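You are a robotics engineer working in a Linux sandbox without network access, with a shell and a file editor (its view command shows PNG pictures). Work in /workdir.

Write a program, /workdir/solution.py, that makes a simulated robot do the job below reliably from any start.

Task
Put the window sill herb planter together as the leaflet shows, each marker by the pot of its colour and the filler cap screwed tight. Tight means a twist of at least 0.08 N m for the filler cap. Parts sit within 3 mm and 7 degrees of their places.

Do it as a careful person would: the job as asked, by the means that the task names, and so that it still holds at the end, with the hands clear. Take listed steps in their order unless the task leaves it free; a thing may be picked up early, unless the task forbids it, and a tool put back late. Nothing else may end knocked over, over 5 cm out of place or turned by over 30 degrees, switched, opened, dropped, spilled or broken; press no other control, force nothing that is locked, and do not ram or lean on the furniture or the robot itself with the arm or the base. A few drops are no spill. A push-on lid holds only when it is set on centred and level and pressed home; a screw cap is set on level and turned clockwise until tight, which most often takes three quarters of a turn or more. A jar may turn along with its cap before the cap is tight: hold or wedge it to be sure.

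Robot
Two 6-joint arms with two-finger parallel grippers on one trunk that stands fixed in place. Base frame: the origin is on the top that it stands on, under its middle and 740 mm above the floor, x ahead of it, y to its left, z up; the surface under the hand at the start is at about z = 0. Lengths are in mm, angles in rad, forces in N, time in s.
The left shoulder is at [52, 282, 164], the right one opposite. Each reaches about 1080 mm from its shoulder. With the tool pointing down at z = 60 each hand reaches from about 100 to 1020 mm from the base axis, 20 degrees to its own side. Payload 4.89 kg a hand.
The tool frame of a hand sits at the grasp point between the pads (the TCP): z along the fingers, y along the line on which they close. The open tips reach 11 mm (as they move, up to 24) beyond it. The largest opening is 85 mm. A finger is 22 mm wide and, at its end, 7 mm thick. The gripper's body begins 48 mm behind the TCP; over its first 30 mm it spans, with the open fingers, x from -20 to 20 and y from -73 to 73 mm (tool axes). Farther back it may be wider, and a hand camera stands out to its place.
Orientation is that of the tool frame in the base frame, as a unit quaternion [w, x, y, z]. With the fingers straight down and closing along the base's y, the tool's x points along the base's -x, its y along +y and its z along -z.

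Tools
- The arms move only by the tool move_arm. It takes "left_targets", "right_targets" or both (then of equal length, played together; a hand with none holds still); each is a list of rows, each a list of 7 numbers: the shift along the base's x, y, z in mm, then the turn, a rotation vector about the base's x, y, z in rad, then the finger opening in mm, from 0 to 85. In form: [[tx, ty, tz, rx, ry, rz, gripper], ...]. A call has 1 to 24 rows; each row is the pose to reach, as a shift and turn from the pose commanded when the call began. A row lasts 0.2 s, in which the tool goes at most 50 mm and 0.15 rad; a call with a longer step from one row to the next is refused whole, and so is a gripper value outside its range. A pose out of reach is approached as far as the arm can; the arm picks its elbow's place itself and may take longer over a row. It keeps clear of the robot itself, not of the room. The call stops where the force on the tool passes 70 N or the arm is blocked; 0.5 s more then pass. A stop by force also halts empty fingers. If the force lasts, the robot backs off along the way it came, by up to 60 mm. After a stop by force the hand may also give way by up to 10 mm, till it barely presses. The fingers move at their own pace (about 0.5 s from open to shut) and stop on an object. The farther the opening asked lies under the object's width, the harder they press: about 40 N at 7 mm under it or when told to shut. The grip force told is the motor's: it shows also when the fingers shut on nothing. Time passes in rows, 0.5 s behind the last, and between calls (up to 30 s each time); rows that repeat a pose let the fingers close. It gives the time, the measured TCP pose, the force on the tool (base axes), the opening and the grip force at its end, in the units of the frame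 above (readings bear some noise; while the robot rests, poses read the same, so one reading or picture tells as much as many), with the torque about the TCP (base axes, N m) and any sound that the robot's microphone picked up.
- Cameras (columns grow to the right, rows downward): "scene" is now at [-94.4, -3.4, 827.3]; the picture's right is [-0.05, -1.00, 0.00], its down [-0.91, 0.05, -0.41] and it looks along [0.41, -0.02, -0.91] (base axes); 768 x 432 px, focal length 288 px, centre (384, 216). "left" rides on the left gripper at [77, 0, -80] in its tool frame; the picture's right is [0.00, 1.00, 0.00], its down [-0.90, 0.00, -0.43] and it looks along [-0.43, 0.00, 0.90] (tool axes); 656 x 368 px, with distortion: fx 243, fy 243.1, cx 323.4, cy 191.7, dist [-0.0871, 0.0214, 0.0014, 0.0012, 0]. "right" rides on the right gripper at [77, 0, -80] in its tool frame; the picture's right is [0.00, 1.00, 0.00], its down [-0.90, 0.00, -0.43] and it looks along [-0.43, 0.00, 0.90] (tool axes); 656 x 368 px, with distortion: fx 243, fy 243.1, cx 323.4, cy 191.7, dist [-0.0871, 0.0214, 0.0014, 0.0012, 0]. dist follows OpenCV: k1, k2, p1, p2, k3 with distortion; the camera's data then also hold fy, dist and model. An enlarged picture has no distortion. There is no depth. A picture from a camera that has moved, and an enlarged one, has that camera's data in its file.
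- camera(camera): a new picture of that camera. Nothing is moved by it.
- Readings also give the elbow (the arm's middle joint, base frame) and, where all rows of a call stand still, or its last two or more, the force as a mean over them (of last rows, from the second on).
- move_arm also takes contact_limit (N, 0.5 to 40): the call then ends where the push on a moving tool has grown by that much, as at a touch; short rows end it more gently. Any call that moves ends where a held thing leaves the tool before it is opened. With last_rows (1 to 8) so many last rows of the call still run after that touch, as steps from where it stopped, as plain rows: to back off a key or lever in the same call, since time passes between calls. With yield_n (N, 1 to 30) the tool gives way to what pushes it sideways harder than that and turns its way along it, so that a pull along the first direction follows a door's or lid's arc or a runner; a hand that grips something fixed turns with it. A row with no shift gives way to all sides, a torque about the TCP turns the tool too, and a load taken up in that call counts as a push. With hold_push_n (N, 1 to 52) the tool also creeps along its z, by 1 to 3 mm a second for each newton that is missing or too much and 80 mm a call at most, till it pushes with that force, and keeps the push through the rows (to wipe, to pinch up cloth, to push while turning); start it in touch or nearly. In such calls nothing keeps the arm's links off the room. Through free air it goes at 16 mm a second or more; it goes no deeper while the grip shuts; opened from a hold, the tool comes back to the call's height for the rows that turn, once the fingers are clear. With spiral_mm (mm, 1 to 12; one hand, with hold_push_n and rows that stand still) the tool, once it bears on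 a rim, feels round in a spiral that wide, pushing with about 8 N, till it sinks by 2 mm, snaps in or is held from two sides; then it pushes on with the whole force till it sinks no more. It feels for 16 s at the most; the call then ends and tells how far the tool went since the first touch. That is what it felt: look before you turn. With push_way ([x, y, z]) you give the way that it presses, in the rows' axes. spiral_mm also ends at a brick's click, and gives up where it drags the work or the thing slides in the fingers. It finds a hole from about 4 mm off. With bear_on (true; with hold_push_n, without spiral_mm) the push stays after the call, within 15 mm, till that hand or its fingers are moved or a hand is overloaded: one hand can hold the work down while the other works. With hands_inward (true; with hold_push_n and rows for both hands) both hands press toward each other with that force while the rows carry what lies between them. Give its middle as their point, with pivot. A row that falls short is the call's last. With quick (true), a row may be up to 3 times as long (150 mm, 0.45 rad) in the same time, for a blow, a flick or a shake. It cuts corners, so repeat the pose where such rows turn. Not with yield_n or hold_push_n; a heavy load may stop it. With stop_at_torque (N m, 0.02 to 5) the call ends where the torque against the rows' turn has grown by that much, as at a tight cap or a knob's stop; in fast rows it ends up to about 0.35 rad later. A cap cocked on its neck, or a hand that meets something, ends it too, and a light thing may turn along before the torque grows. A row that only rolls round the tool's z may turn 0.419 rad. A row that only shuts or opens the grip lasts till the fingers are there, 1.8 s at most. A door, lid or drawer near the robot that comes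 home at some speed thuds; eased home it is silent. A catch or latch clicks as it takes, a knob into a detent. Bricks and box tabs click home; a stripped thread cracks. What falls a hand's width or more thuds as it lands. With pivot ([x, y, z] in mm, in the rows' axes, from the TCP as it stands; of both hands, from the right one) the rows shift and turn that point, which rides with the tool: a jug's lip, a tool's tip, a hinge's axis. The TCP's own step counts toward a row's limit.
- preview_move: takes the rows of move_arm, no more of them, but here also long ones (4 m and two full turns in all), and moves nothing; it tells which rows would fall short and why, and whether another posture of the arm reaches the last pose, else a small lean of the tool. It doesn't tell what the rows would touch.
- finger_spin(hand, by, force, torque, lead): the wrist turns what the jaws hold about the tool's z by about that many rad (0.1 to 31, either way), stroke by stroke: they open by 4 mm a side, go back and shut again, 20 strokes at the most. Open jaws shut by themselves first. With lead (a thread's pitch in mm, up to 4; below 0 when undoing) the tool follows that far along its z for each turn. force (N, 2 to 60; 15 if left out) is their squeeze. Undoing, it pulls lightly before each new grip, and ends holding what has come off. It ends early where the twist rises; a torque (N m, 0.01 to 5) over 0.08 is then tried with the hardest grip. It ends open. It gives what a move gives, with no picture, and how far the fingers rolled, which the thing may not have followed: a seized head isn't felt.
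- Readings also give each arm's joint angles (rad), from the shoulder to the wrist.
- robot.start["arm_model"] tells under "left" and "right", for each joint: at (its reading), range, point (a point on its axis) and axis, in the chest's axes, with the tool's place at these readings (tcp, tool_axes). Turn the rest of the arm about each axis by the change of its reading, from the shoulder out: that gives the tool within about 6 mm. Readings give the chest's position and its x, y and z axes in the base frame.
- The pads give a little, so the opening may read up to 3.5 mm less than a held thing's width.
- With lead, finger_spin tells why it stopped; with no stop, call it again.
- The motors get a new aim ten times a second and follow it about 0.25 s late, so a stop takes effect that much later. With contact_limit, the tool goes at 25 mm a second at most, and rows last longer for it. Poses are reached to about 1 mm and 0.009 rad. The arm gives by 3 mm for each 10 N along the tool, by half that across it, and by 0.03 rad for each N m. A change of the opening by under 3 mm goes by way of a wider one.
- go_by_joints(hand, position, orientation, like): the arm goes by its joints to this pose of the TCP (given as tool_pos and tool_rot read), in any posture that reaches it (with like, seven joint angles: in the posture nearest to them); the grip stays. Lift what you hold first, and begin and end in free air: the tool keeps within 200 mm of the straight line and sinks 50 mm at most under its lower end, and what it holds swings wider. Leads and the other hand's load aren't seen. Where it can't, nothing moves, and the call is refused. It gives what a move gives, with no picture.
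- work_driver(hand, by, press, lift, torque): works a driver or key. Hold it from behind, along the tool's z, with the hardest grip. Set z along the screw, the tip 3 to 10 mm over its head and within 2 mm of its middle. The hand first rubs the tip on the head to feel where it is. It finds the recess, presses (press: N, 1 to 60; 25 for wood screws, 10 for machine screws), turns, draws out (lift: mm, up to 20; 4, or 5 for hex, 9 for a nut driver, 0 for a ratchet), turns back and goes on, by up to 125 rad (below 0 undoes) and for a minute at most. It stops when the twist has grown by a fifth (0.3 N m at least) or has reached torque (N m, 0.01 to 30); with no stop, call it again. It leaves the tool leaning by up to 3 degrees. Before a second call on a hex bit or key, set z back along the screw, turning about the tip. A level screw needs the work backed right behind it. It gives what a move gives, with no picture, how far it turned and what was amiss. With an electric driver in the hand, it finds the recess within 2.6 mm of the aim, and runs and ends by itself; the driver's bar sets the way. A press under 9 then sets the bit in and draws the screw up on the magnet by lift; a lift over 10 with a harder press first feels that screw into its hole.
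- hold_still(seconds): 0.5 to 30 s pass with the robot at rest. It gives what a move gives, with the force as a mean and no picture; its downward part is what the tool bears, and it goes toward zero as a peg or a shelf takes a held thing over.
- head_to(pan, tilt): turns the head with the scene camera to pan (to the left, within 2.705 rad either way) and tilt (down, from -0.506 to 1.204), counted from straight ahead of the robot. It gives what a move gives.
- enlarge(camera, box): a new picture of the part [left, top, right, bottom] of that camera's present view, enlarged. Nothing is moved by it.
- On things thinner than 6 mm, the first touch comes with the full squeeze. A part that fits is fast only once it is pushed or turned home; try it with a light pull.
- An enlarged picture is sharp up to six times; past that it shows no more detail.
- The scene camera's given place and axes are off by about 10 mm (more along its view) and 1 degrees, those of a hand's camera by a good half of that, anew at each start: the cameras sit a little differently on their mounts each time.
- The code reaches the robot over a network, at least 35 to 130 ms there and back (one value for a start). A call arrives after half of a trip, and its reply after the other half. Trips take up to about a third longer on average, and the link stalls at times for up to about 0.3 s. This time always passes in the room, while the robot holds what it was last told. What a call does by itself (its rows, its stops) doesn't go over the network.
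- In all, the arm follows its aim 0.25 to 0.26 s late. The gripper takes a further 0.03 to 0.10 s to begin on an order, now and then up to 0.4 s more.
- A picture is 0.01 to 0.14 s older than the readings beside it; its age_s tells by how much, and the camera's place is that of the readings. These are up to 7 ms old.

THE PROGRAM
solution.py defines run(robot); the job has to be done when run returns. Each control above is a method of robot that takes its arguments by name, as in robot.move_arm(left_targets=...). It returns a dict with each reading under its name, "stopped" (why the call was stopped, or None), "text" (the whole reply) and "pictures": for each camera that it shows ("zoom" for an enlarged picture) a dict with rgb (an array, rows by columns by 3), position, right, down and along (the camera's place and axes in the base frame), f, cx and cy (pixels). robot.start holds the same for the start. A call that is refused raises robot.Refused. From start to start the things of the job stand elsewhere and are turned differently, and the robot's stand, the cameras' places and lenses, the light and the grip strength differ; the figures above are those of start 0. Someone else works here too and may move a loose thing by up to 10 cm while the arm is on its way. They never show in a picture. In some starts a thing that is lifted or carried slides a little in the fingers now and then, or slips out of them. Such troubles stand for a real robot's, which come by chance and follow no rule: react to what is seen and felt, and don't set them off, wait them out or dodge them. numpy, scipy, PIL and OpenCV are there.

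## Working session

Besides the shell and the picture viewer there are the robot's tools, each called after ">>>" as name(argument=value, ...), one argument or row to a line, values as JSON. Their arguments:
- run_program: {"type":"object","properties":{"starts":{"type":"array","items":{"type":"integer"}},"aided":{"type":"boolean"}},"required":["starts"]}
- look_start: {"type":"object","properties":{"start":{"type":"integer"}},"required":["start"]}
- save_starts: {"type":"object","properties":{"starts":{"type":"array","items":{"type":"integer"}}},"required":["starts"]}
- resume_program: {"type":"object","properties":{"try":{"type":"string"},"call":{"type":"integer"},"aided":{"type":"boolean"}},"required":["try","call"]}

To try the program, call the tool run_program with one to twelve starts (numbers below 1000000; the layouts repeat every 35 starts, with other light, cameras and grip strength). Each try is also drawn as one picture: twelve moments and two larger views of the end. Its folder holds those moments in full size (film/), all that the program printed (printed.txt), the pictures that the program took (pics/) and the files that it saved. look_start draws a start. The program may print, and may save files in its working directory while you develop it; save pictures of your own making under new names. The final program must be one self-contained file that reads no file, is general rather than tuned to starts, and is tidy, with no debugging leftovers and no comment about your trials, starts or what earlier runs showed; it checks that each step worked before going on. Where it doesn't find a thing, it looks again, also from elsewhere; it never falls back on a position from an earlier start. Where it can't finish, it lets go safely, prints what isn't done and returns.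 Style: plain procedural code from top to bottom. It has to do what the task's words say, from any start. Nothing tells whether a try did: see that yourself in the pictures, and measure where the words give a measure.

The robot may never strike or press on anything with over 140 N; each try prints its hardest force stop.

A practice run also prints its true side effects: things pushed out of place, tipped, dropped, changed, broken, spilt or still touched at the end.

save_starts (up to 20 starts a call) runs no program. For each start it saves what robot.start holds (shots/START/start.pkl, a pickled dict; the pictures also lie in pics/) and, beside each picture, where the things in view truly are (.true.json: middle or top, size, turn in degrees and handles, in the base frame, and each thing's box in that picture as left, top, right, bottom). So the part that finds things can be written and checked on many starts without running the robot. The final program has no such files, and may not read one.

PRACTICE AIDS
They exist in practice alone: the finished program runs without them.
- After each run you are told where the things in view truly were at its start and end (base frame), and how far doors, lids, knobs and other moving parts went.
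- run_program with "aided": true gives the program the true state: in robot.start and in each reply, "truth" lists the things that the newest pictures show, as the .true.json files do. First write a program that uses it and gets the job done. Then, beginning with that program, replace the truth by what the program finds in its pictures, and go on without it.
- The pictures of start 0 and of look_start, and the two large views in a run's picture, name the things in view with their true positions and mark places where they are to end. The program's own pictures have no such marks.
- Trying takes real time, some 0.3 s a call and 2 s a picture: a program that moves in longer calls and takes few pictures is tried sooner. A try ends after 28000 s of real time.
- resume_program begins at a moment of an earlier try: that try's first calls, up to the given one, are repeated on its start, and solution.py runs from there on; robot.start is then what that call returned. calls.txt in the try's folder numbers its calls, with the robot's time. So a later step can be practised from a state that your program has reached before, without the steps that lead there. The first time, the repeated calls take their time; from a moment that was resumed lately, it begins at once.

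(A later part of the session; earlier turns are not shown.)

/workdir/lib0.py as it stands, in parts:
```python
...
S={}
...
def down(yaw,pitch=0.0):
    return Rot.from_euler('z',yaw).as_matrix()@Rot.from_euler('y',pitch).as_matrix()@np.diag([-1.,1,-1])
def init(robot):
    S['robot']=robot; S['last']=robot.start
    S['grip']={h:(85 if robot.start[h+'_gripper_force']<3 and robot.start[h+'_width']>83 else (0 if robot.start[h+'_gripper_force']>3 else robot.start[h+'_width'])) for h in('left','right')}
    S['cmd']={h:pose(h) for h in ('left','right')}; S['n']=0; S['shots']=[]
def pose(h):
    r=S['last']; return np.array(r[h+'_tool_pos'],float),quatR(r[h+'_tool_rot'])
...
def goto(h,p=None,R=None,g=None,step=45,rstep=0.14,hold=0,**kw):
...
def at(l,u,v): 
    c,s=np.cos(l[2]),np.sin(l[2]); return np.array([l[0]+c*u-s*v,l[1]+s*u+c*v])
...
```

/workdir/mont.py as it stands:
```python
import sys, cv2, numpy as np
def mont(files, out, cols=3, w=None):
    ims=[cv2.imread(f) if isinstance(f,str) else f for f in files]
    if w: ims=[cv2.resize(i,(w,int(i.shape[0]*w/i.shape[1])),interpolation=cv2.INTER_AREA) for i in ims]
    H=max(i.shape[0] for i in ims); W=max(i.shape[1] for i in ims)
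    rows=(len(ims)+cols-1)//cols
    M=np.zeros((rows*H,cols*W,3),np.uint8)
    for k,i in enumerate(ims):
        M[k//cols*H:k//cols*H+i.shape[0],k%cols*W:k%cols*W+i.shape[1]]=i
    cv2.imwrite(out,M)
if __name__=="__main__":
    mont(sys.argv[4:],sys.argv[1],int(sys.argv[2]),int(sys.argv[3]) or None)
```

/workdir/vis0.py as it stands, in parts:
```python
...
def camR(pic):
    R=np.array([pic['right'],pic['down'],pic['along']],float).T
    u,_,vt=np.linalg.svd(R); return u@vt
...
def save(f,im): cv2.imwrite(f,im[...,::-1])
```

>>> run_program(
  starts=[1,3,15,16,18,13],
  aided=true,
)

```text
start 1: the program ran to its end; ended at 16 s after 14 calls; force stops 0; side effects: none; picture: runs/010_start1/film.png
truly, at the start (base frame, mm): planter trough middle [337.0, -22.0, 33.0], turned -87.0 degrees; planter lid middle [182.0, -15.0, 13.0], turned 94.0 degrees; wick cup middle [275.0, 194.0, 30.0], turned 102.0 degrees; basil pot middle [342.0, 440.0, 51.0], turned -132.0 degrees; basil marker middle [250.0, -283.0, 30.0], turned -89.0 degrees; wick cup middle [-13.0, 90.0, 30.0], turned -5.0 degrees; sage pot middle [379.0, 200.0, 51.0], turned -168.0 degrees; sage marker middle [251.0, -338.0, 30.0], turned -89.0 degrees; wick cup middle [307.0, 317.0, 30.0], turned -5.0 degrees; chives pot middle [400.0, 306.0, 54.0], turned -87.0 degrees; chives marker middle [249.0, -228.0, 30.0], turned -89.0 degrees; gauge tube middle [310.0, -247.0, 49.0], turned -89.0 degrees; float stick middle [310.0, -317.0, 56.0], turned -89.0 degrees; filler cap middle [74.0, -239.0, 8.0], turned -47.0 degrees; leaflet middle [455.0, 722.0, 133.0], turned -90.0 degrees; parts holder middle [280.0, -283.0, 14.0], turned -89.0 degrees
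truly, at the end (base frame, mm): planter trough middle [337.0, -22.0, 33.0], turned -87.0 degrees; planter lid middle [182.0, -15.0, 13.0], turned 94.0 degrees; wick cup middle [275.0, 194.0, 30.0], turned 102.0 degrees; basil pot middle [342.0, 440.0, 51.0], turned -132.0 degrees; basil marker middle [250.0, -283.0, 30.0], turned -89.0 degrees; wick cup middle [-13.0, 90.0, 30.0], turned -5.0 degrees; sage pot middle [379.0, 200.0, 51.0], turned -168.0 degrees; sage marker middle [251.0, -338.0, 30.0], turned -89.0 degrees; wick cup middle [307.0, 317.0, 30.0], turned -5.0 degrees; chives pot middle [400.0, 306.0, 54.0], turned -87.0 degrees; chives marker middle [249.0, -228.0, 30.0], turned -89.0 degrees; gauge tube middle [310.0, -247.0, 49.0], turned -89.0 degrees; float stick middle [310.0, -317.0, 56.0], turned -89.0 degrees; filler cap middle [74.0, -239.0, 8.0], turned -47.0 degrees; door panel middle [246.0, 497.0, 74.0], turned -90.0 degrees; leaflet middle [455.0, 722.0, 133.0], turned -90.0 degrees

start 3: the program ran to its end; ended at 15 s after 14 calls; force stops 0; side effects: none; picture: runs/010_start3/film.png
truly, at the start (base frame, mm): planter trough middle [391.0, 35.0, 33.0], turned -91.0 degrees; planter lid middle [207.0, 85.0, 13.0], turned 86.0 degrees; wick cup middle [95.0, 238.0, 30.0], turned -98.0 degrees; basil pot middle [517.0, 460.0, 51.0], turned 88.0 degrees; basil marker middle [400.0, -285.0, 30.0], turned -80.0 degrees; wick cup middle [194.0, 320.0, 30.0], turned -95.0 degrees; sage pot middle [405.0, 259.0, 51.0], turned 109.0 degrees; sage marker middle [410.0, -339.0, 30.0], turned -80.0 degrees; wick cup middle [391.0, 420.0, 30.0], turned -159.0 degrees; chives pot middle [395.0, 330.0, 54.0], turned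 -85.0 degrees; chives marker middle [390.0, -231.0, 30.0], turned -80.0 degrees; gauge tube middle [453.0, -240.0, 49.0], turned -80.0 degrees; float stick middle [465.0, -309.0, 56.0], turned -80.0 degrees; filler cap middle [135.0, -151.0, 8.0], turned -169.0 degrees; leaflet middle [588.0, 125.0, 133.0], turned -94.0 degrees; door panel middle [296.0, 547.0, 74.0], turned -90.0 degrees
truly, at the end (base frame, mm): planter trough middle [391.0, 35.0, 33.0], turned -91.0 degrees; planter lid middle [207.0, 85.0, 13.0], turned 86.0 degrees; wick cup middle [95.0, 238.0, 30.0], turned -98.0 degrees; basil pot middle [517.0, 460.0, 51.0], turned 88.0 degrees; basil marker middle [400.0, -285.0, 30.0], turned -80.0 degrees; wick cup middle [194.0, 320.0, 30.0], turned -95.0 degrees; sage pot middle [405.0, 259.0, 51.0], turned 109.0 degrees; sage marker middle [410.0, -339.0, 30.0], turned -80.0 degrees; wick cup middle [391.0, 420.0, 30.0], turned -159.0 degrees; chives pot middle [395.0, 330.0, 54.0], turned -85.0 degrees; chives marker middle [390.0, -231.0, 30.0], turned -80.0 degrees; gauge tube middle [453.0, -240.0, 49.0], turned -80.0 degrees; float stick middle [465.0, -309.0, 56.0], turned -80.0 degrees; filler cap middle [135.0, -151.0, 8.0], turned -169.0 degrees; door panel middle [296.0, 547.0, 74.0], turned -90.0 degrees; name plate middle [221.0, 547.0, 33.0], turned -90.0 degrees

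start 15: the program ran to its end; ended at 16 s after 14 calls; force stops 0; side effects: none; picture: runs/010_start15/film.png
truly, at the start (base frame, mm): planter trough middle [401.0, -26.0, 33.0], turned -78.0 degrees; planter lid middle [222.0, -37.0, 13.0], turned 80.0 degrees; wick cup middle [222.0, 238.0, 30.0], turned 172.0 degrees; basil pot middle [448.0, 436.0, 51.0], turned 34.0 degrees; basil marker middle [353.0, -301.0, 30.0], turned -116.0 degrees; wick cup middle [163.0, 352.0, 30.0], turned 76.0 degrees; sage pot middle [330.0, 210.0, 51.0], turned -46.0 degrees; sage marker middle [329.0, -350.0, 30.0], turned -116.0 degrees; wick cup middle [444.0, 282.0, 30.0], turned -100.0 degrees; chives pot middle [528.0, 242.0, 54.0], turned 157.0 degrees; chives marker middle [377.0, -251.0, 30.0], turned -116.0 degrees; gauge tube middle [422.0, -296.0, 49.0], turned -116.0 degrees; float stick middle [391.0, -359.0, 56.0], turned -116.0 degrees; parts holder middle [380.0, -314.0, 14.0], turned -116.0 degrees; leaflet middle [616.0, -35.0, 133.0], turned -91.0 degrees; door panel middle [296.0, 497.0, 74.0], turned -90.0 degrees
truly, at the end (base frame, mm): planter trough middle [401.0, -26.0, 33.0], turned -78.0 degrees; planter lid middle [222.0, -37.0, 13.0], turned 80.0 degrees; wick cup middle [222.0, 238.0, 30.0], turned 172.0 degrees; basil pot middle [448.0, 436.0, 51.0], turned 34.0 degrees; basil marker middle [353.0, -301.0, 30.0], turned -116.0 degrees; wick cup middle [163.0, 352.0, 30.0], turned 76.0 degrees; sage pot middle [330.0, 210.0, 51.0], turned -46.0 degrees; sage marker middle [329.0, -350.0, 30.0], turned -116.0 degrees; wick cup middle [444.0, 282.0, 30.0], turned -100.0 degrees; chives pot middle [528.0,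 242.0, 54.0], turned 157.0 degrees; chives marker middle [377.0, -251.0, 30.0], turned -116.0 degrees; gauge tube middle [422.0, -296.0, 49.0], turned -116.0 degrees; float stick middle [391.0, -359.0, 56.0], turned -116.0 degrees; filler cap middle [154.0, -330.0, 8.0], turned 21.0 degrees; door panel middle [296.0, 497.0, 74.0], turned -90.0 degrees; name plate middle [221.0, 497.0, 33.0], turned -90.0 degrees

start 16: the program ran to its end; ended at 16 s after 14 calls; force stops 0; side effects: none; picture: runs/010_start16/film.png
truly, at the start (base frame, mm): planter trough middle [249.0, -97.0, 33.0], turned 1.0 degrees; planter lid middle [142.0, 198.0, 13.0], turned 101.0 degrees; wick cup middle [530.0, 265.0, 30.0], turned 158.0 degrees; basil pot middle [390.0, 425.0, 51.0], turned 23.0 degrees; basil marker middle [354.0, -283.0, 30.0], turned -80.0 degrees; wick cup middle [370.0, 308.0, 30.0], turned 20.0 degrees; sage pot middle [460.0, 110.0, 51.0], turned -58.0 degrees; sage marker middle [363.0, -337.0, 30.0], turned -80.0 degrees; wick cup middle [333.0, 84.0, 30.0], turned -40.0 degrees; chives pot middle [361.0, 184.0, 54.0], turned -47.0 degrees; chives marker middle [345.0, -228.0, 30.0], turned -80.0 degrees; gauge tube middle [407.0, -238.0, 49.0], turned -80.0 degrees; float stick middle [419.0, -307.0, 56.0], turned -80.0 degrees; filler cap middle [228.0, -212.0, 8.0], turned 113.0 degrees; leaflet middle [628.0, -21.0, 133.0], turned -91.0 degrees; door panel middle [296.0, 497.0, 74.0], turned -90.0 degrees
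truly, at the end (base frame, mm): planter trough middle [249.0, -97.0, 33.0], turned 1.0 degrees; planter lid middle [142.0, 198.0, 13.0], turned 101.0 degrees; wick cup middle [530.0, 265.0, 30.0], turned 158.0 degrees; basil pot middle [390.0, 425.0, 51.0], turned 23.0 degrees; basil marker middle [354.0, -283.0, 30.0], turned -80.0 degrees; wick cup middle [370.0, 308.0, 30.0], turned 20.0 degrees; sage pot middle [460.0, 110.0, 51.0], turned -58.0 degrees; sage marker middle [363.0, -337.0, 30.0], turned -80.0 degrees; wick cup middle [333.0, 84.0, 30.0], turned -40.0 degrees; chives pot middle [361.0, 184.0, 54.0], turned -47.0 degrees; chives marker middle [345.0, -228.0, 30.0], turned -80.0 degrees; gauge tube middle [407.0, -238.0, 49.0], turned -80.0 degrees; float stick middle [419.0, -307.0, 56.0], turned -80.0 degrees; filler cap middle [228.0, -212.0, 8.0], turned 113.0 degrees; door panel middle [296.0, 497.0, 74.0], turned -90.0 degrees; name plate middle [221.0, 497.0, 33.0], turned -90.0 degrees

start 18: the program ran to its end; ended at 16 s after 14 calls; force stops 0; side effects: none; picture: runs/010_start18/film.png
truly, at the start (base frame, mm): planter trough middle [386.0, -77.0, 33.0], turned -90.0 degrees; planter lid middle [189.0, -238.0, 13.0], turned -85.0 degrees; wick cup middle [206.0, 223.0, 30.0], turned 104.0 degrees; basil pot middle [335.0, 280.0, 51.0], turned -118.0 degrees; basil marker middle [328.0, -382.0, 30.0], turned -87.0 degrees; wick cup middle [224.0, 111.0, 30.0], turned -4.0 degrees; sage pot middle [465.0, 135.0, 51.0], turned -173.0 degrees; wick cup middle [342.0, 136.0, 30.0], turned 81.0 degrees; chives pot middle [424.0, 252.0, 54.0], turned 124.0 degrees; chives marker middle [325.0, -328.0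, 30.0], turned -87.0 degrees; gauge tube middle [386.0, -344.0, 49.0], turned -87.0 degrees; float stick middle [390.0, -414.0, 56.0], turned -87.0 degrees; filler cap middle [291.0, -196.0, 8.0], turned 113.0 degrees; leaflet middle [562.0, -129.0, 133.0], turned -92.0 degrees; door panel middle [296.0, 447.0, 74.0], turned -90.0 degrees; parts holder middle [358.0, -381.0, 14.0], turned -87.0 degrees
truly, at the end (base frame, mm): planter trough middle [386.0, -77.0, 33.0], turned -90.0 degrees; planter lid middle [189.0, -238.0, 13.0], turned -85.0 degrees; wick cup middle [206.0, 223.0, 30.0], turned 104.0 degrees; basil pot middle [335.0, 280.0, 51.0], turned -118.0 degrees; basil marker middle [328.0, -382.0, 30.0], turned -87.0 degrees; wick cup middle [224.0, 111.0, 30.0], turned -4.0 degrees; sage pot middle [465.0, 135.0, 51.0], turned -173.0 degrees; sage marker middle [331.0, -437.0, 30.0], turned -87.0 degrees; wick cup middle [342.0, 136.0, 30.0], turned 81.0 degrees; chives pot middle [424.0, 252.0, 54.0], turned 124.0 degrees; chives marker middle [325.0, -328.0, 30.0], turned -87.0 degrees; gauge tube middle [386.0, -344.0, 49.0], turned -87.0 degrees; float stick middle [390.0, -414.0, 56.0], turned -87.0 degrees; filler cap middle [291.0, -196.0, 8.0], turned 113.0 degrees; door panel middle [296.0, 447.0, 74.0], turned -90.0 degrees; leaflet middle [505.0, 672.0, 133.0], turned -90.0 degrees

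start 13: the program ran to its end; ended at 15 s after 14 calls; force stops 0; side effects: none; picture: runs/010_start13/film.png
truly, at the start (base frame, mm): planter trough middle [328.0, 1.0, 33.0], turned -89.0 degrees; planter lid middle [181.0, 20.0, 13.0], turned 87.0 degrees; wick cup middle [260.0, 221.0, 30.0], turned -177.0 degrees; basil pot middle [356.0, 351.0, 51.0], turned -145.0 degrees; basil marker middle [368.0, -268.0, 30.0], turned -119.0 degrees; wick cup middle [552.0, 362.0, 30.0], turned -166.0 degrees; sage pot middle [391.0, 227.0, 51.0], turned 113.0 degrees; sage marker middle [341.0, -317.0, 30.0], turned -119.0 degrees; wick cup middle [272.0, 373.0, 30.0], turned 87.0 degrees; chives pot middle [553.0, 280.0, 54.0], turned -26.0 degrees; chives marker middle [394.0, -220.0, 30.0], turned -119.0 degrees; gauge tube middle [437.0, -266.0, 49.0], turned -119.0 degrees; float stick middle [404.0, -328.0, 56.0], turned -119.0 degrees; filler cap middle [259.0, -279.0, 8.0], turned 50.0 degrees; leaflet middle [610.0, -24.0, 133.0], turned -87.0 degrees; door panel middle [296.0, 497.0, 74.0], turned -90.0 degrees
truly, at the end (base frame, mm): planter trough middle [328.0, 1.0, 33.0], turned -89.0 degrees; planter lid middle [181.0, 20.0, 13.0], turned 87.0 degrees; wick cup middle [260.0, 221.0, 30.0], turned -177.0 degrees; basil pot middle [356.0, 351.0, 51.0], turned -145.0 degrees; basil marker middle [368.0, -268.0, 30.0], turned -119.0 degrees; wick cup middle [552.0, 362.0, 30.0], turned -166.0 degrees; sage pot middle [391.0, 227.0, 51.0], turned 113.0 degrees; sage marker middle [341.0, -317.0, 30.0], turned -119.0 degrees; wick cup middle [272.0, 373.0, 30.0], turned 87.0 degrees; chives pot middle [553.0, 280.0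, 54.0], turned -26.0 degrees; chives marker middle [394.0, -220.0, 30.0], turned -119.0 degrees; gauge tube middle [437.0, -266.0, 49.0], turned -119.0 degrees; float stick middle [404.0, -328.0, 56.0], turned -119.0 degrees; filler cap middle [259.0, -279.0, 8.0], turned 50.0 degrees; door panel middle [296.0, 497.0, 74.0], turned -90.0 degrees; name plate middle [221.0, 497.0, 33.0], turned -90.0 degrees
```

```bash
cd /workdir; ls -la --time-style=full-iso runs/010_start*/shots.pkl | cut -c25-; cat > t6.py <<'EOF'
from vis0 import *
from mont import mont
ims=[]
for s in (1,15):
    sh=pickle.load(open(f'runs/010_start{s}/shots.pkl','rb'))
    ims+=[sh[i]['pic']['rgb'][...,::-1] for i in (0,1,3,5,6,7)]
mont(ims,'v/m1.png',3,520)
EOF
python3 t6.py
```

```text
 6417847 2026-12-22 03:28:46.728835516 +0000 runs/010_start1/shots.pkl
 6417861 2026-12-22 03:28:41.264835761 +0000 runs/010_start13/shots.pkl
 6417866 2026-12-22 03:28:23.528836558 +0000 runs/010_start15/shots.pkl
 6417861 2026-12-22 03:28:24.204836528 +0000 runs/010_start16/shots.pkl
 6417849 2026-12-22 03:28:24.156836530 +0000 runs/010_start18/shots.pkl
 6417858 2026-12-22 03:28:25.440836472 +0000 runs/010_start3/shots.pkl
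```

View /workdir/v/m1.png

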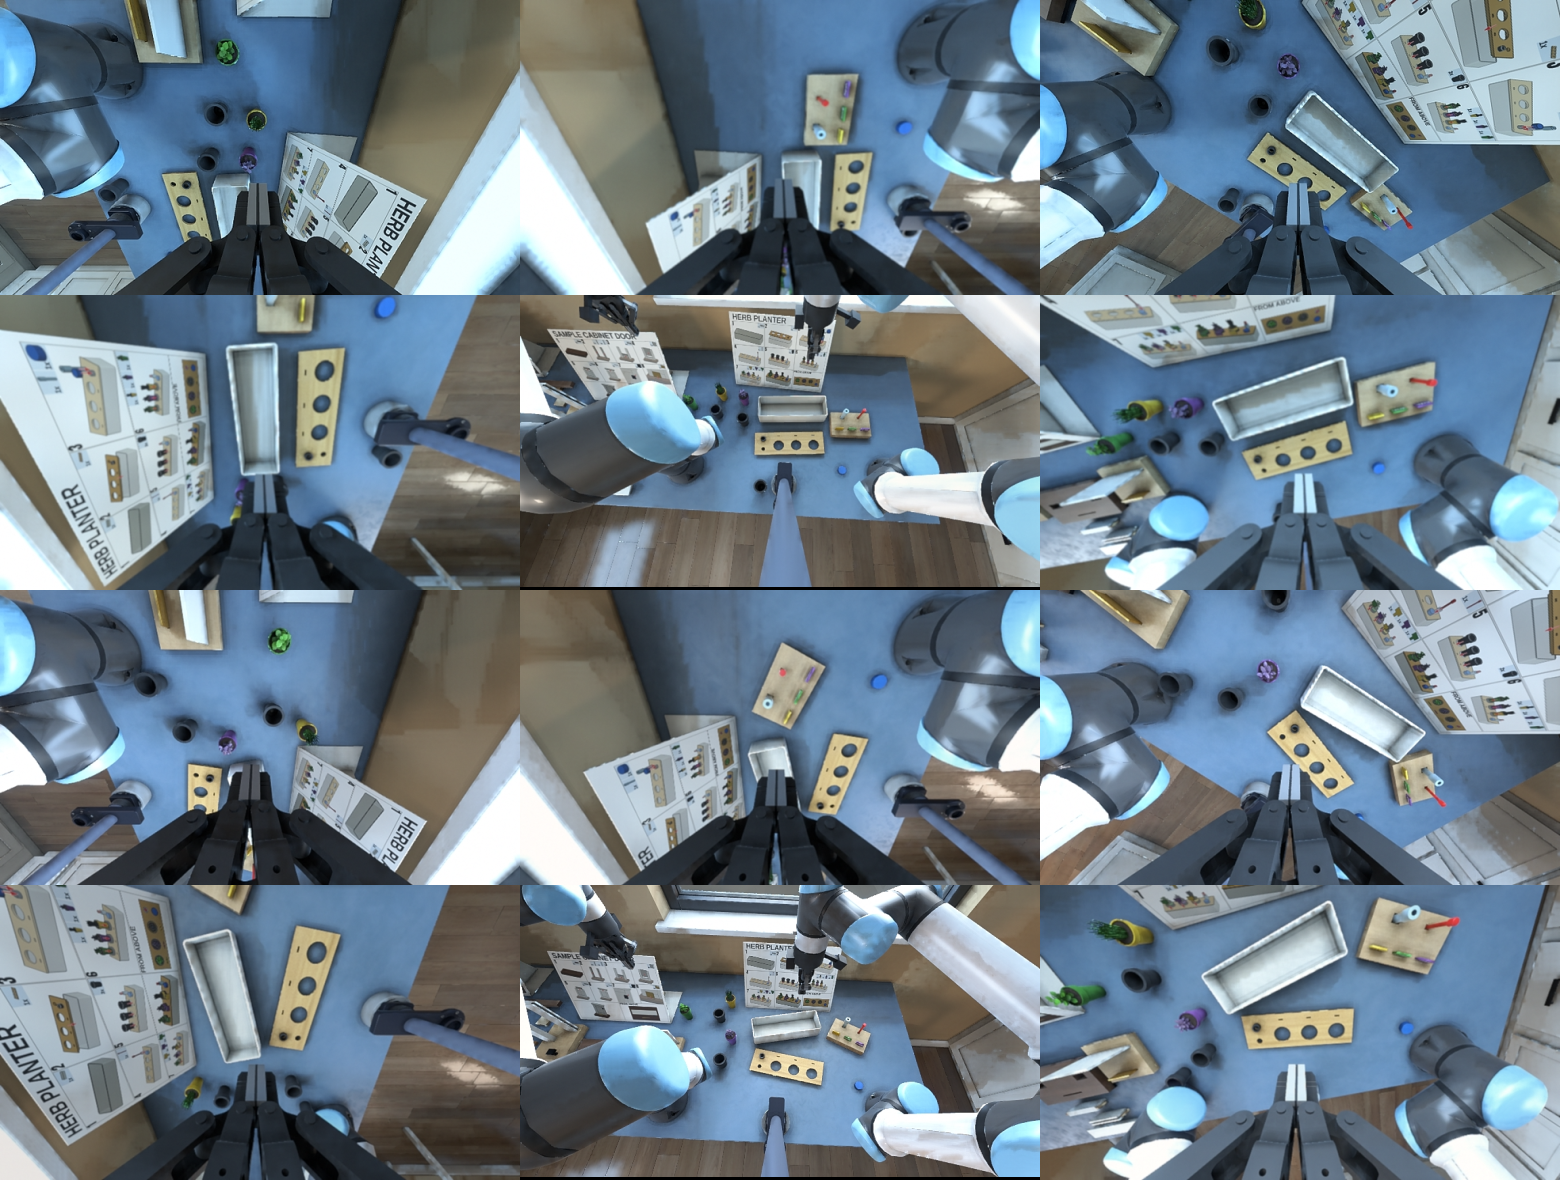

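```bash
cd /workdir; cat > t7.py <<'EOF'
from vis0 import *
import json,glob
def projd(pic,P):
    R=camR(pic); q=(np.array(P,float)-pic['position'])@R; x=q[...,:2]/q[...,2:]
    if 'dist' in pic:
        k=pic['dist']; r2=(x**2).sum(-1,keepdims=True); x=x*(1+k[0]*r2+k[1]*r2**2)
    return x*pic['f']+[pic['cx']-.5,pic['cy']-.5]
rows=[]
for s in range(20):
    d=pickle.load(open(f'shots/{s}/start.pkl','rb'))
    out=[]
    for c in('scene','left','right'):
        pic=d['pictures'][c]; im=pic['rgb'].astype(float)
        X,Y=np.meshgrid(np.arange(100,640,8),np.arange(-450,450,8)); uv=projd(pic,np.stack([X,Y,0*X],-1)).reshape(-1,2).astype(int)
        ok=(uv[:,0]>=0)&(uv[:,0]<im.shape[1])&(uv[:,1]>=0)&(uv[:,1]<im.shape[0]); px=im[uv[ok,1],uv[ok,0]]
        t=px[(px[:,2]>1.3*px[:,0])&(px[:,2]>50)]; m=np.median(t,0)
        w=px[(px.min(1)>np.percentile(px.min(1),90))]; w=np.median(w,0)
        out.append(f"{m.astype(int)} {np.log(m[0]/m[1]):.2f} {np.log(m[2]/m[1]):.2f} W{int(w[1])} {np.log(w[0]/w[1]):.2f} {np.log(w[2]/w[1]):.2f}")
    print(s,' | '.join(out))
EOF
python3 t7.py
```

```text
0 [ 67  93 119] -0.33 0.25 W164 -0.08 0.04 | [ 60  85 110] -0.35 0.26 W185 -0.15 0.04 | [54 75 96] -0.33 0.25 W161 -0.09 0.04
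1 [ 72  96 122] -0.29 0.24 W204 -0.04 0.01 | [ 69 107 145] -0.44 0.30 W226 -0.14 0.06 | [ 68  98 129] -0.37 0.27 W219 -0.11 0.04
2 [ 69  89 113] -0.25 0.24 W166 -0.02 0.04 | [ 56  80 105] -0.36 0.27 W153 -0.09 0.03 | [ 56  87 118] -0.44 0.30 W171 -0.17 0.08
3 [ 79 109 149] -0.32 0.31 W235 -0.06 0.05 | [ 74  98 129] -0.28 0.27 W247 -0.01 0.02 | [54 74 97] -0.32 0.27 W191 -0.05 0.01
4 [ 89 122 158] -0.32 0.26 W212 -0.09 0.05 | [ 86 120 160] -0.33 0.29 W231 -0.14 0.07 | [104 150 198] -0.37 0.28 W255 -0.09 0.00
5 [ 76 104 141] -0.31 0.30 W212 -0.04 0.04 | [ 67  94 130] -0.34 0.32 W181 -0.07 0.07 | [ 62  87 119] -0.34 0.31 W176 -0.08 0.07
6 [ 74 101 136] -0.31 0.30 W183 -0.07 0.06 | [ 57  79 108] -0.33 0.31 W153 -0.05 0.04 | [ 55  76 103] -0.32 0.30 W168 -0.09 0.07
7 [ 74  99 125] -0.29 0.23 W157 -0.05 -0.03 | [ 73  98 125] -0.29 0.24 W206 -0.08 0.03 | [ 70  93 119] -0.28 0.25 W200 -0.08 0.03
8 [ 67  96 130] -0.36 0.30 W174 -0.09 0.06 | [ 57  84 116] -0.39 0.32 W154 -0.11 0.06 | [51 71 93] -0.33 0.27 W157 -0.08 0.04
9 [ 72 102 138] -0.35 0.30 W186 -0.13 0.10 | [ 59  83 112] -0.34 0.30 W162 -0.12 0.09 | [ 64  84 111] -0.27 0.28 W181 -0.08 0.08
10 [ 68  98 135] -0.37 0.32 W170 -0.10 0.08 | [ 77 109 148] -0.35 0.31 W178 -0.09 0.05 | [ 70  98 132] -0.34 0.30 W180 -0.12 0.07
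11 [ 84 115 145] -0.31 0.23 W210 -0.07 0.04 | [ 81 115 148] -0.35 0.25 W226 -0.13 0.03 | [ 76 107 138] -0.34 0.25 W205 -0.13 0.03
12 [ 73  96 120] -0.27 0.22 W168 0.00 -0.03 | [ 61  82 106] -0.30 0.26 W143 -0.07 0.04 | [54 73 94] -0.30 0.25 W137 -0.08 0.04
13 [ 72  97 125] -0.30 0.25 W175 -0.06 0.04 | [ 65  93 123] -0.36 0.28 W160 -0.10 0.05 | [ 68  90 114] -0.28 0.24 W163 -0.06 0.02
14 [ 67  94 132] -0.34 0.34 W180 -0.06 0.09 | [ 70  99 138] -0.35 0.33 W187 -0.14 0.13 | [ 64  85 115] -0.28 0.30 W177 -0.08 0.10
15 [ 90 116 147] -0.25 0.24 W209 -0.07 0.04 | [ 85 116 152] -0.31 0.27 W217 -0.10 0.05 | [ 87 112 140] -0.25 0.22 W233 -0.09 0.03
16 [ 62  85 109] -0.32 0.25 W180 -0.12 0.06 | [ 64  86 114] -0.30 0.28 W156 -0.05 0.06 | [55 72 90] -0.27 0.22 W162 -0.09 0.05
17 [ 66  96 125] -0.37 0.26 W170 -0.11 0.03 | [ 52  80 110] -0.43 0.32 W157 -0.13 0.06 | [ 63  83 107] -0.28 0.25 W170 -0.03 0.02
18 [ 64  90 114] -0.34 0.24 W182 -0.09 0.04 | [ 63  88 113] -0.33 0.25 W157 -0.04 -0.02 | [56 71 87] -0.24 0.20 W180 -0.02 0.01
19 [ 74 101 136] -0.31 0.30 W169 -0.08 0.07 | [ 69  96 130] -0.33 0.30 W160 -0.08 0.06 | [ 64  90 124] -0.34 0.32 W165 -0.10 0.08
```

```bash
cd /workdir; cat lib0.py > solution.py; cat >> solution.py <<'EOF'
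def ok(h,p,az,tilt,flip):
    p0,R0=pose(h)
    R=down(az+np.pi*(not flip),tilt*(1 if not flip else -1))   # wrist displaced toward az
    z=R[:,2]; p=np.array(p,float)-z*16
    yaw=(az+np.pi*(not flip)); mid=0.9 if h=='right' else -0.9
    yaw=(yaw-mid+np.pi)%(2*np.pi)-np.pi+mid
    out=np.array([330,-150 if h=='right' else 150,280.])
    rows=[]
    for q,Q in ((out,down(yaw/2)),(out,R),(p-z*110+[0,0,20],R),(p,R)):
        rows.append([float(x) for x in list(q-p0)+list(Rot.from_matrix(Q@R0.T).as_rotvec())+[75 if p[2]>45 else 55]])
    t=S['robot'].preview_move(**{h+'_targets':rows})['text']
    if 'short' not in t: return '+'
    k=t.split('short: row ')[1][0]
    return 'j' if 'joint' in t else k
def run(robot):
    init(robot)
    goto('left',[400,420,330],down(0)); goto('right',[400,-420,330],down(0))
    for h,pts in (('right',[(74,-239,9),(182,-337,9),(154,-330,9),(161,-201,9)]),('left',[(62,230,50),(95,238,50),(163,352,50),(194,320,50),(-13,90,50),(161,225,50),(219,281,56)])):
        for p in pts:
            for flip in(0,1):
                print(h,p,flip,' | '.join(''.join(ok(h,p,np.radians(az),np.radians(t),flip) for az in range(-120,121,20)) for t in (15,30,45)))
EOF
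```

```text
(no output)
```

>>> run_program(
  starts=[1],
  aided=true,
)

```text
start 1: the program ran to its end; ended at 88 s after 860 calls; force stops 0; side effects: none; picture: runs/011_start1/film.png
truly, at the start (base frame, mm): planter trough middle [337.0, -22.0, 33.0], turned -87.0 degrees; planter lid middle [182.0, -15.0, 13.0], turned 94.0 degrees; wick cup middle [275.0, 194.0, 30.0], turned 102.0 degrees; basil pot middle [342.0, 440.0, 51.0], turned -132.0 degrees; basil marker middle [250.0, -283.0, 30.0], turned -89.0 degrees; wick cup middle [-13.0, 90.0, 30.0], turned -5.0 degrees; sage pot middle [379.0, 200.0, 51.0], turned -168.0 degrees; sage marker middle [251.0, -338.0, 30.0], turned -89.0 degrees; wick cup middle [307.0, 317.0, 30.0], turned -5.0 degrees; chives pot middle [400.0, 306.0, 54.0], turned -87.0 degrees; chives marker middle [249.0, -228.0, 30.0], turned -89.0 degrees; gauge tube middle [310.0, -247.0, 49.0], turned -89.0 degrees; float stick middle [310.0, -317.0, 56.0], turned -89.0 degrees; filler cap middle [74.0, -239.0, 8.0], turned -47.0 degrees; leaflet middle [455.0, 722.0, 133.0], turned -90.0 degrees; parts holder middle [280.0, -283.0, 14.0], turned -89.0 degrees
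truly, at the end (base frame, mm): planter trough middle [337.0, -22.0, 33.0], turned -87.0 degrees; planter lid middle [182.0, -15.0, 13.0], turned 94.0 degrees; wick cup middle [275.0, 194.0, 30.0], turned 102.0 degrees; basil pot middle [342.0, 440.0, 51.0], turned -132.0 degrees; basil marker middle [250.0, -283.0, 30.0], turned -89.0 degrees; wick cup middle [-13.0, 90.0, 30.0], turned -5.0 degrees; sage pot middle [379.0, 200.0, 51.0], turned -168.0 degrees; sage marker middle [251.0, -338.0, 30.0], turned -89.0 degrees; wick cup middle [307.0, 317.0, 30.0], turned -5.0 degrees; chives pot middle [400.0, 306.0, 54.0], turned -87.0 degrees; chives marker middle [249.0, -228.0, 30.0], turned -89.0 degrees; gauge tube middle [310.0, -247.0, 49.0], turned -89.0 degrees; float stick middle [310.0, -317.0, 56.0], turned -89.0 degrees; filler cap middle [74.0, -239.0, 8.0], turned -47.0 degrees; door panel middle [246.0, 497.0, 74.0], turned -90.0 degrees; parts holder middle [280.0, -283.0, 14.0], turned -89.0 degrees
 l at [399.9 421.  329.8] err [-0.1  1.  -0.2] [ 0.002 -0.004  0.   ] w 85.1 0.0 F [0.3, 0.0, 0.0] T [0.01, -0.03, 0.05] None  t 1.6
 r at [ 399.1 -420.3  330.9] err [-0.9 -0.3  0.9] [ 0.004 -0.006  0.   ] w 85.0 0.1 F [0.8, -0.6, 1.4] T [-0.02, 0.0, -0.01] None  t 3.2
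right (74, -239, 9) 0 4++444jj33333 | +++++4jj33333 | +++33+jj33333
right (74, -239, 9) 1 +++4444333333 | +++++44433333 | +++33+4333333
right (182, -337, 9) 0 444333jj33333 | ++4433jj33333 | +++443jj33333
right (182, -337, 9) 1 4433333333333 | ++44333333333 | +++4433333333
right (154, -330, 9) 0 433333jj33333 | ++4433jj33333 | ++4443jj33333
right (154, -330, 9) 1 4333333333333 | ++44333333333 | ++44433333333
right (161, -201, 9) 0 +++++4jj43333 | +++++4jj33333 | ++++3+jj33333
right (161, -201, 9) 1 +++++44433333 | +++++44333333 | ++++3+4333333
left (62, 230, 50) 0 3333jjj++++++ | 33333jj++++++ | 33333jj+33+++
left (62, 230, 50) 1 3333444++++++ | 3333344++++++ | 333334++33+++
left (95, 238, 50) 0 33333jj4+++++ | 33333jj++++++ | 33333jj+33+++
left (95, 238, 50) 1 33333444+++++ | 3333344++++++ | 3333344+33+++
left (163, 352, 50) 0 33333jj333444 | 33333jj33444+ | 33333jj33444+
left (163, 352, 50) 1 3333333333444 | 333333333444+ | 333333333444+
left (194, 320, 50) 0 33333jj4444++ | 33333jj344+++ | 33333jj34++++
left (194, 320, 50) 1 33333333444++ | 3333333344+++ | 333333334++++
left (-13, 90, 50) 0 ++jjjjj333333 | 44jjjjj333333 | 3333jjj333333
left (-13, 90, 50) 1 ++++++333333j | 4344+++33333j | 3333+++33333j
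left (161, 225, 50) 0 33334jj4+++++ | 33333jj4+++++ | 33333jj+3++++
left (161, 225, 50) 1 33333444+++++ | 33333344+++++ | 3333334+3++++
left (219, 281, 56) 0 33333jj44++++ | 33333jj44++++ | 33333jj44++++
left (219, 281, 56) 1 333333444++++ | 333333344++++ | 333333344++++
```

```bash
cd /workdir
cat > t8.py <<'EOF'
from vis0 import *
import glob
def hist(pics):
    H=np.zeros((500,700)); C=np.zeros((500,700,3))
    for pic in pics:
        im=cv2.GaussianBlur(pic['rgb'].astype(np.float32),(0,0),0.8)+4
        px=im.reshape(-1,3); a=np.log(px[:,0]/px[:,1]); b=np.log(px[:,2]/px[:,1])
        t=px[(a<-.15)&(a>-.55)&(b>.12)&(b<.45)&(px[:,1]>50)]
        if len(t)>5000:
            m=np.median(t,0); px=px/m*[74,101,132]
        px=px[px.max(1)>40]
        a=np.log(px[:,0]/px[:,1]); b=np.log(px[:,2]/px[:,1])
        x=np.clip((a+1.4)*200,0,699).astype(int); y=np.clip((1.1-b)*200,0,499).astype(int)
        np.add.at(H,(y,x),1); np.add.at(C,(y,x),px/px.max(1,keepdims=True))
    im=(C/np.maximum(H,1)[...,None]*np.clip(np.log1p(H)/6,0,1)[...,None]*255).astype(np.uint8)
    for v in np.arange(-1.4,2.1,.2):
        x=int((v+1.4)*200); cv2.line(im,(x,0),(x,499),(50,50,50)); cv2.putText(im,f'{v:.1f}',(x,12),0,.35,(255,255,255))
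        y=int((1.1-v)*200); cv2.line(im,(0,y),(699,y),(50,50,50)); cv2.putText(im,f'{v:.1f}',(0,y),0,.35,(255,255,255))
    return im
A=[s['pic'] for f in glob.glob('runs/010*/shots.pkl') for s in pickle.load(open(f,'rb')) if s['hand']!='scene']
B=[s['pic'] for f in ('004','006','008','009') for s in pickle.load(open(f'runs/{f}_start0/shots.pkl','rb')) if s['hand']!='scene']
save('v/m1.png',np.hstack([hist(A),hist(B)]))
EOF
python3 t8.py
```

```text
(no output)
```

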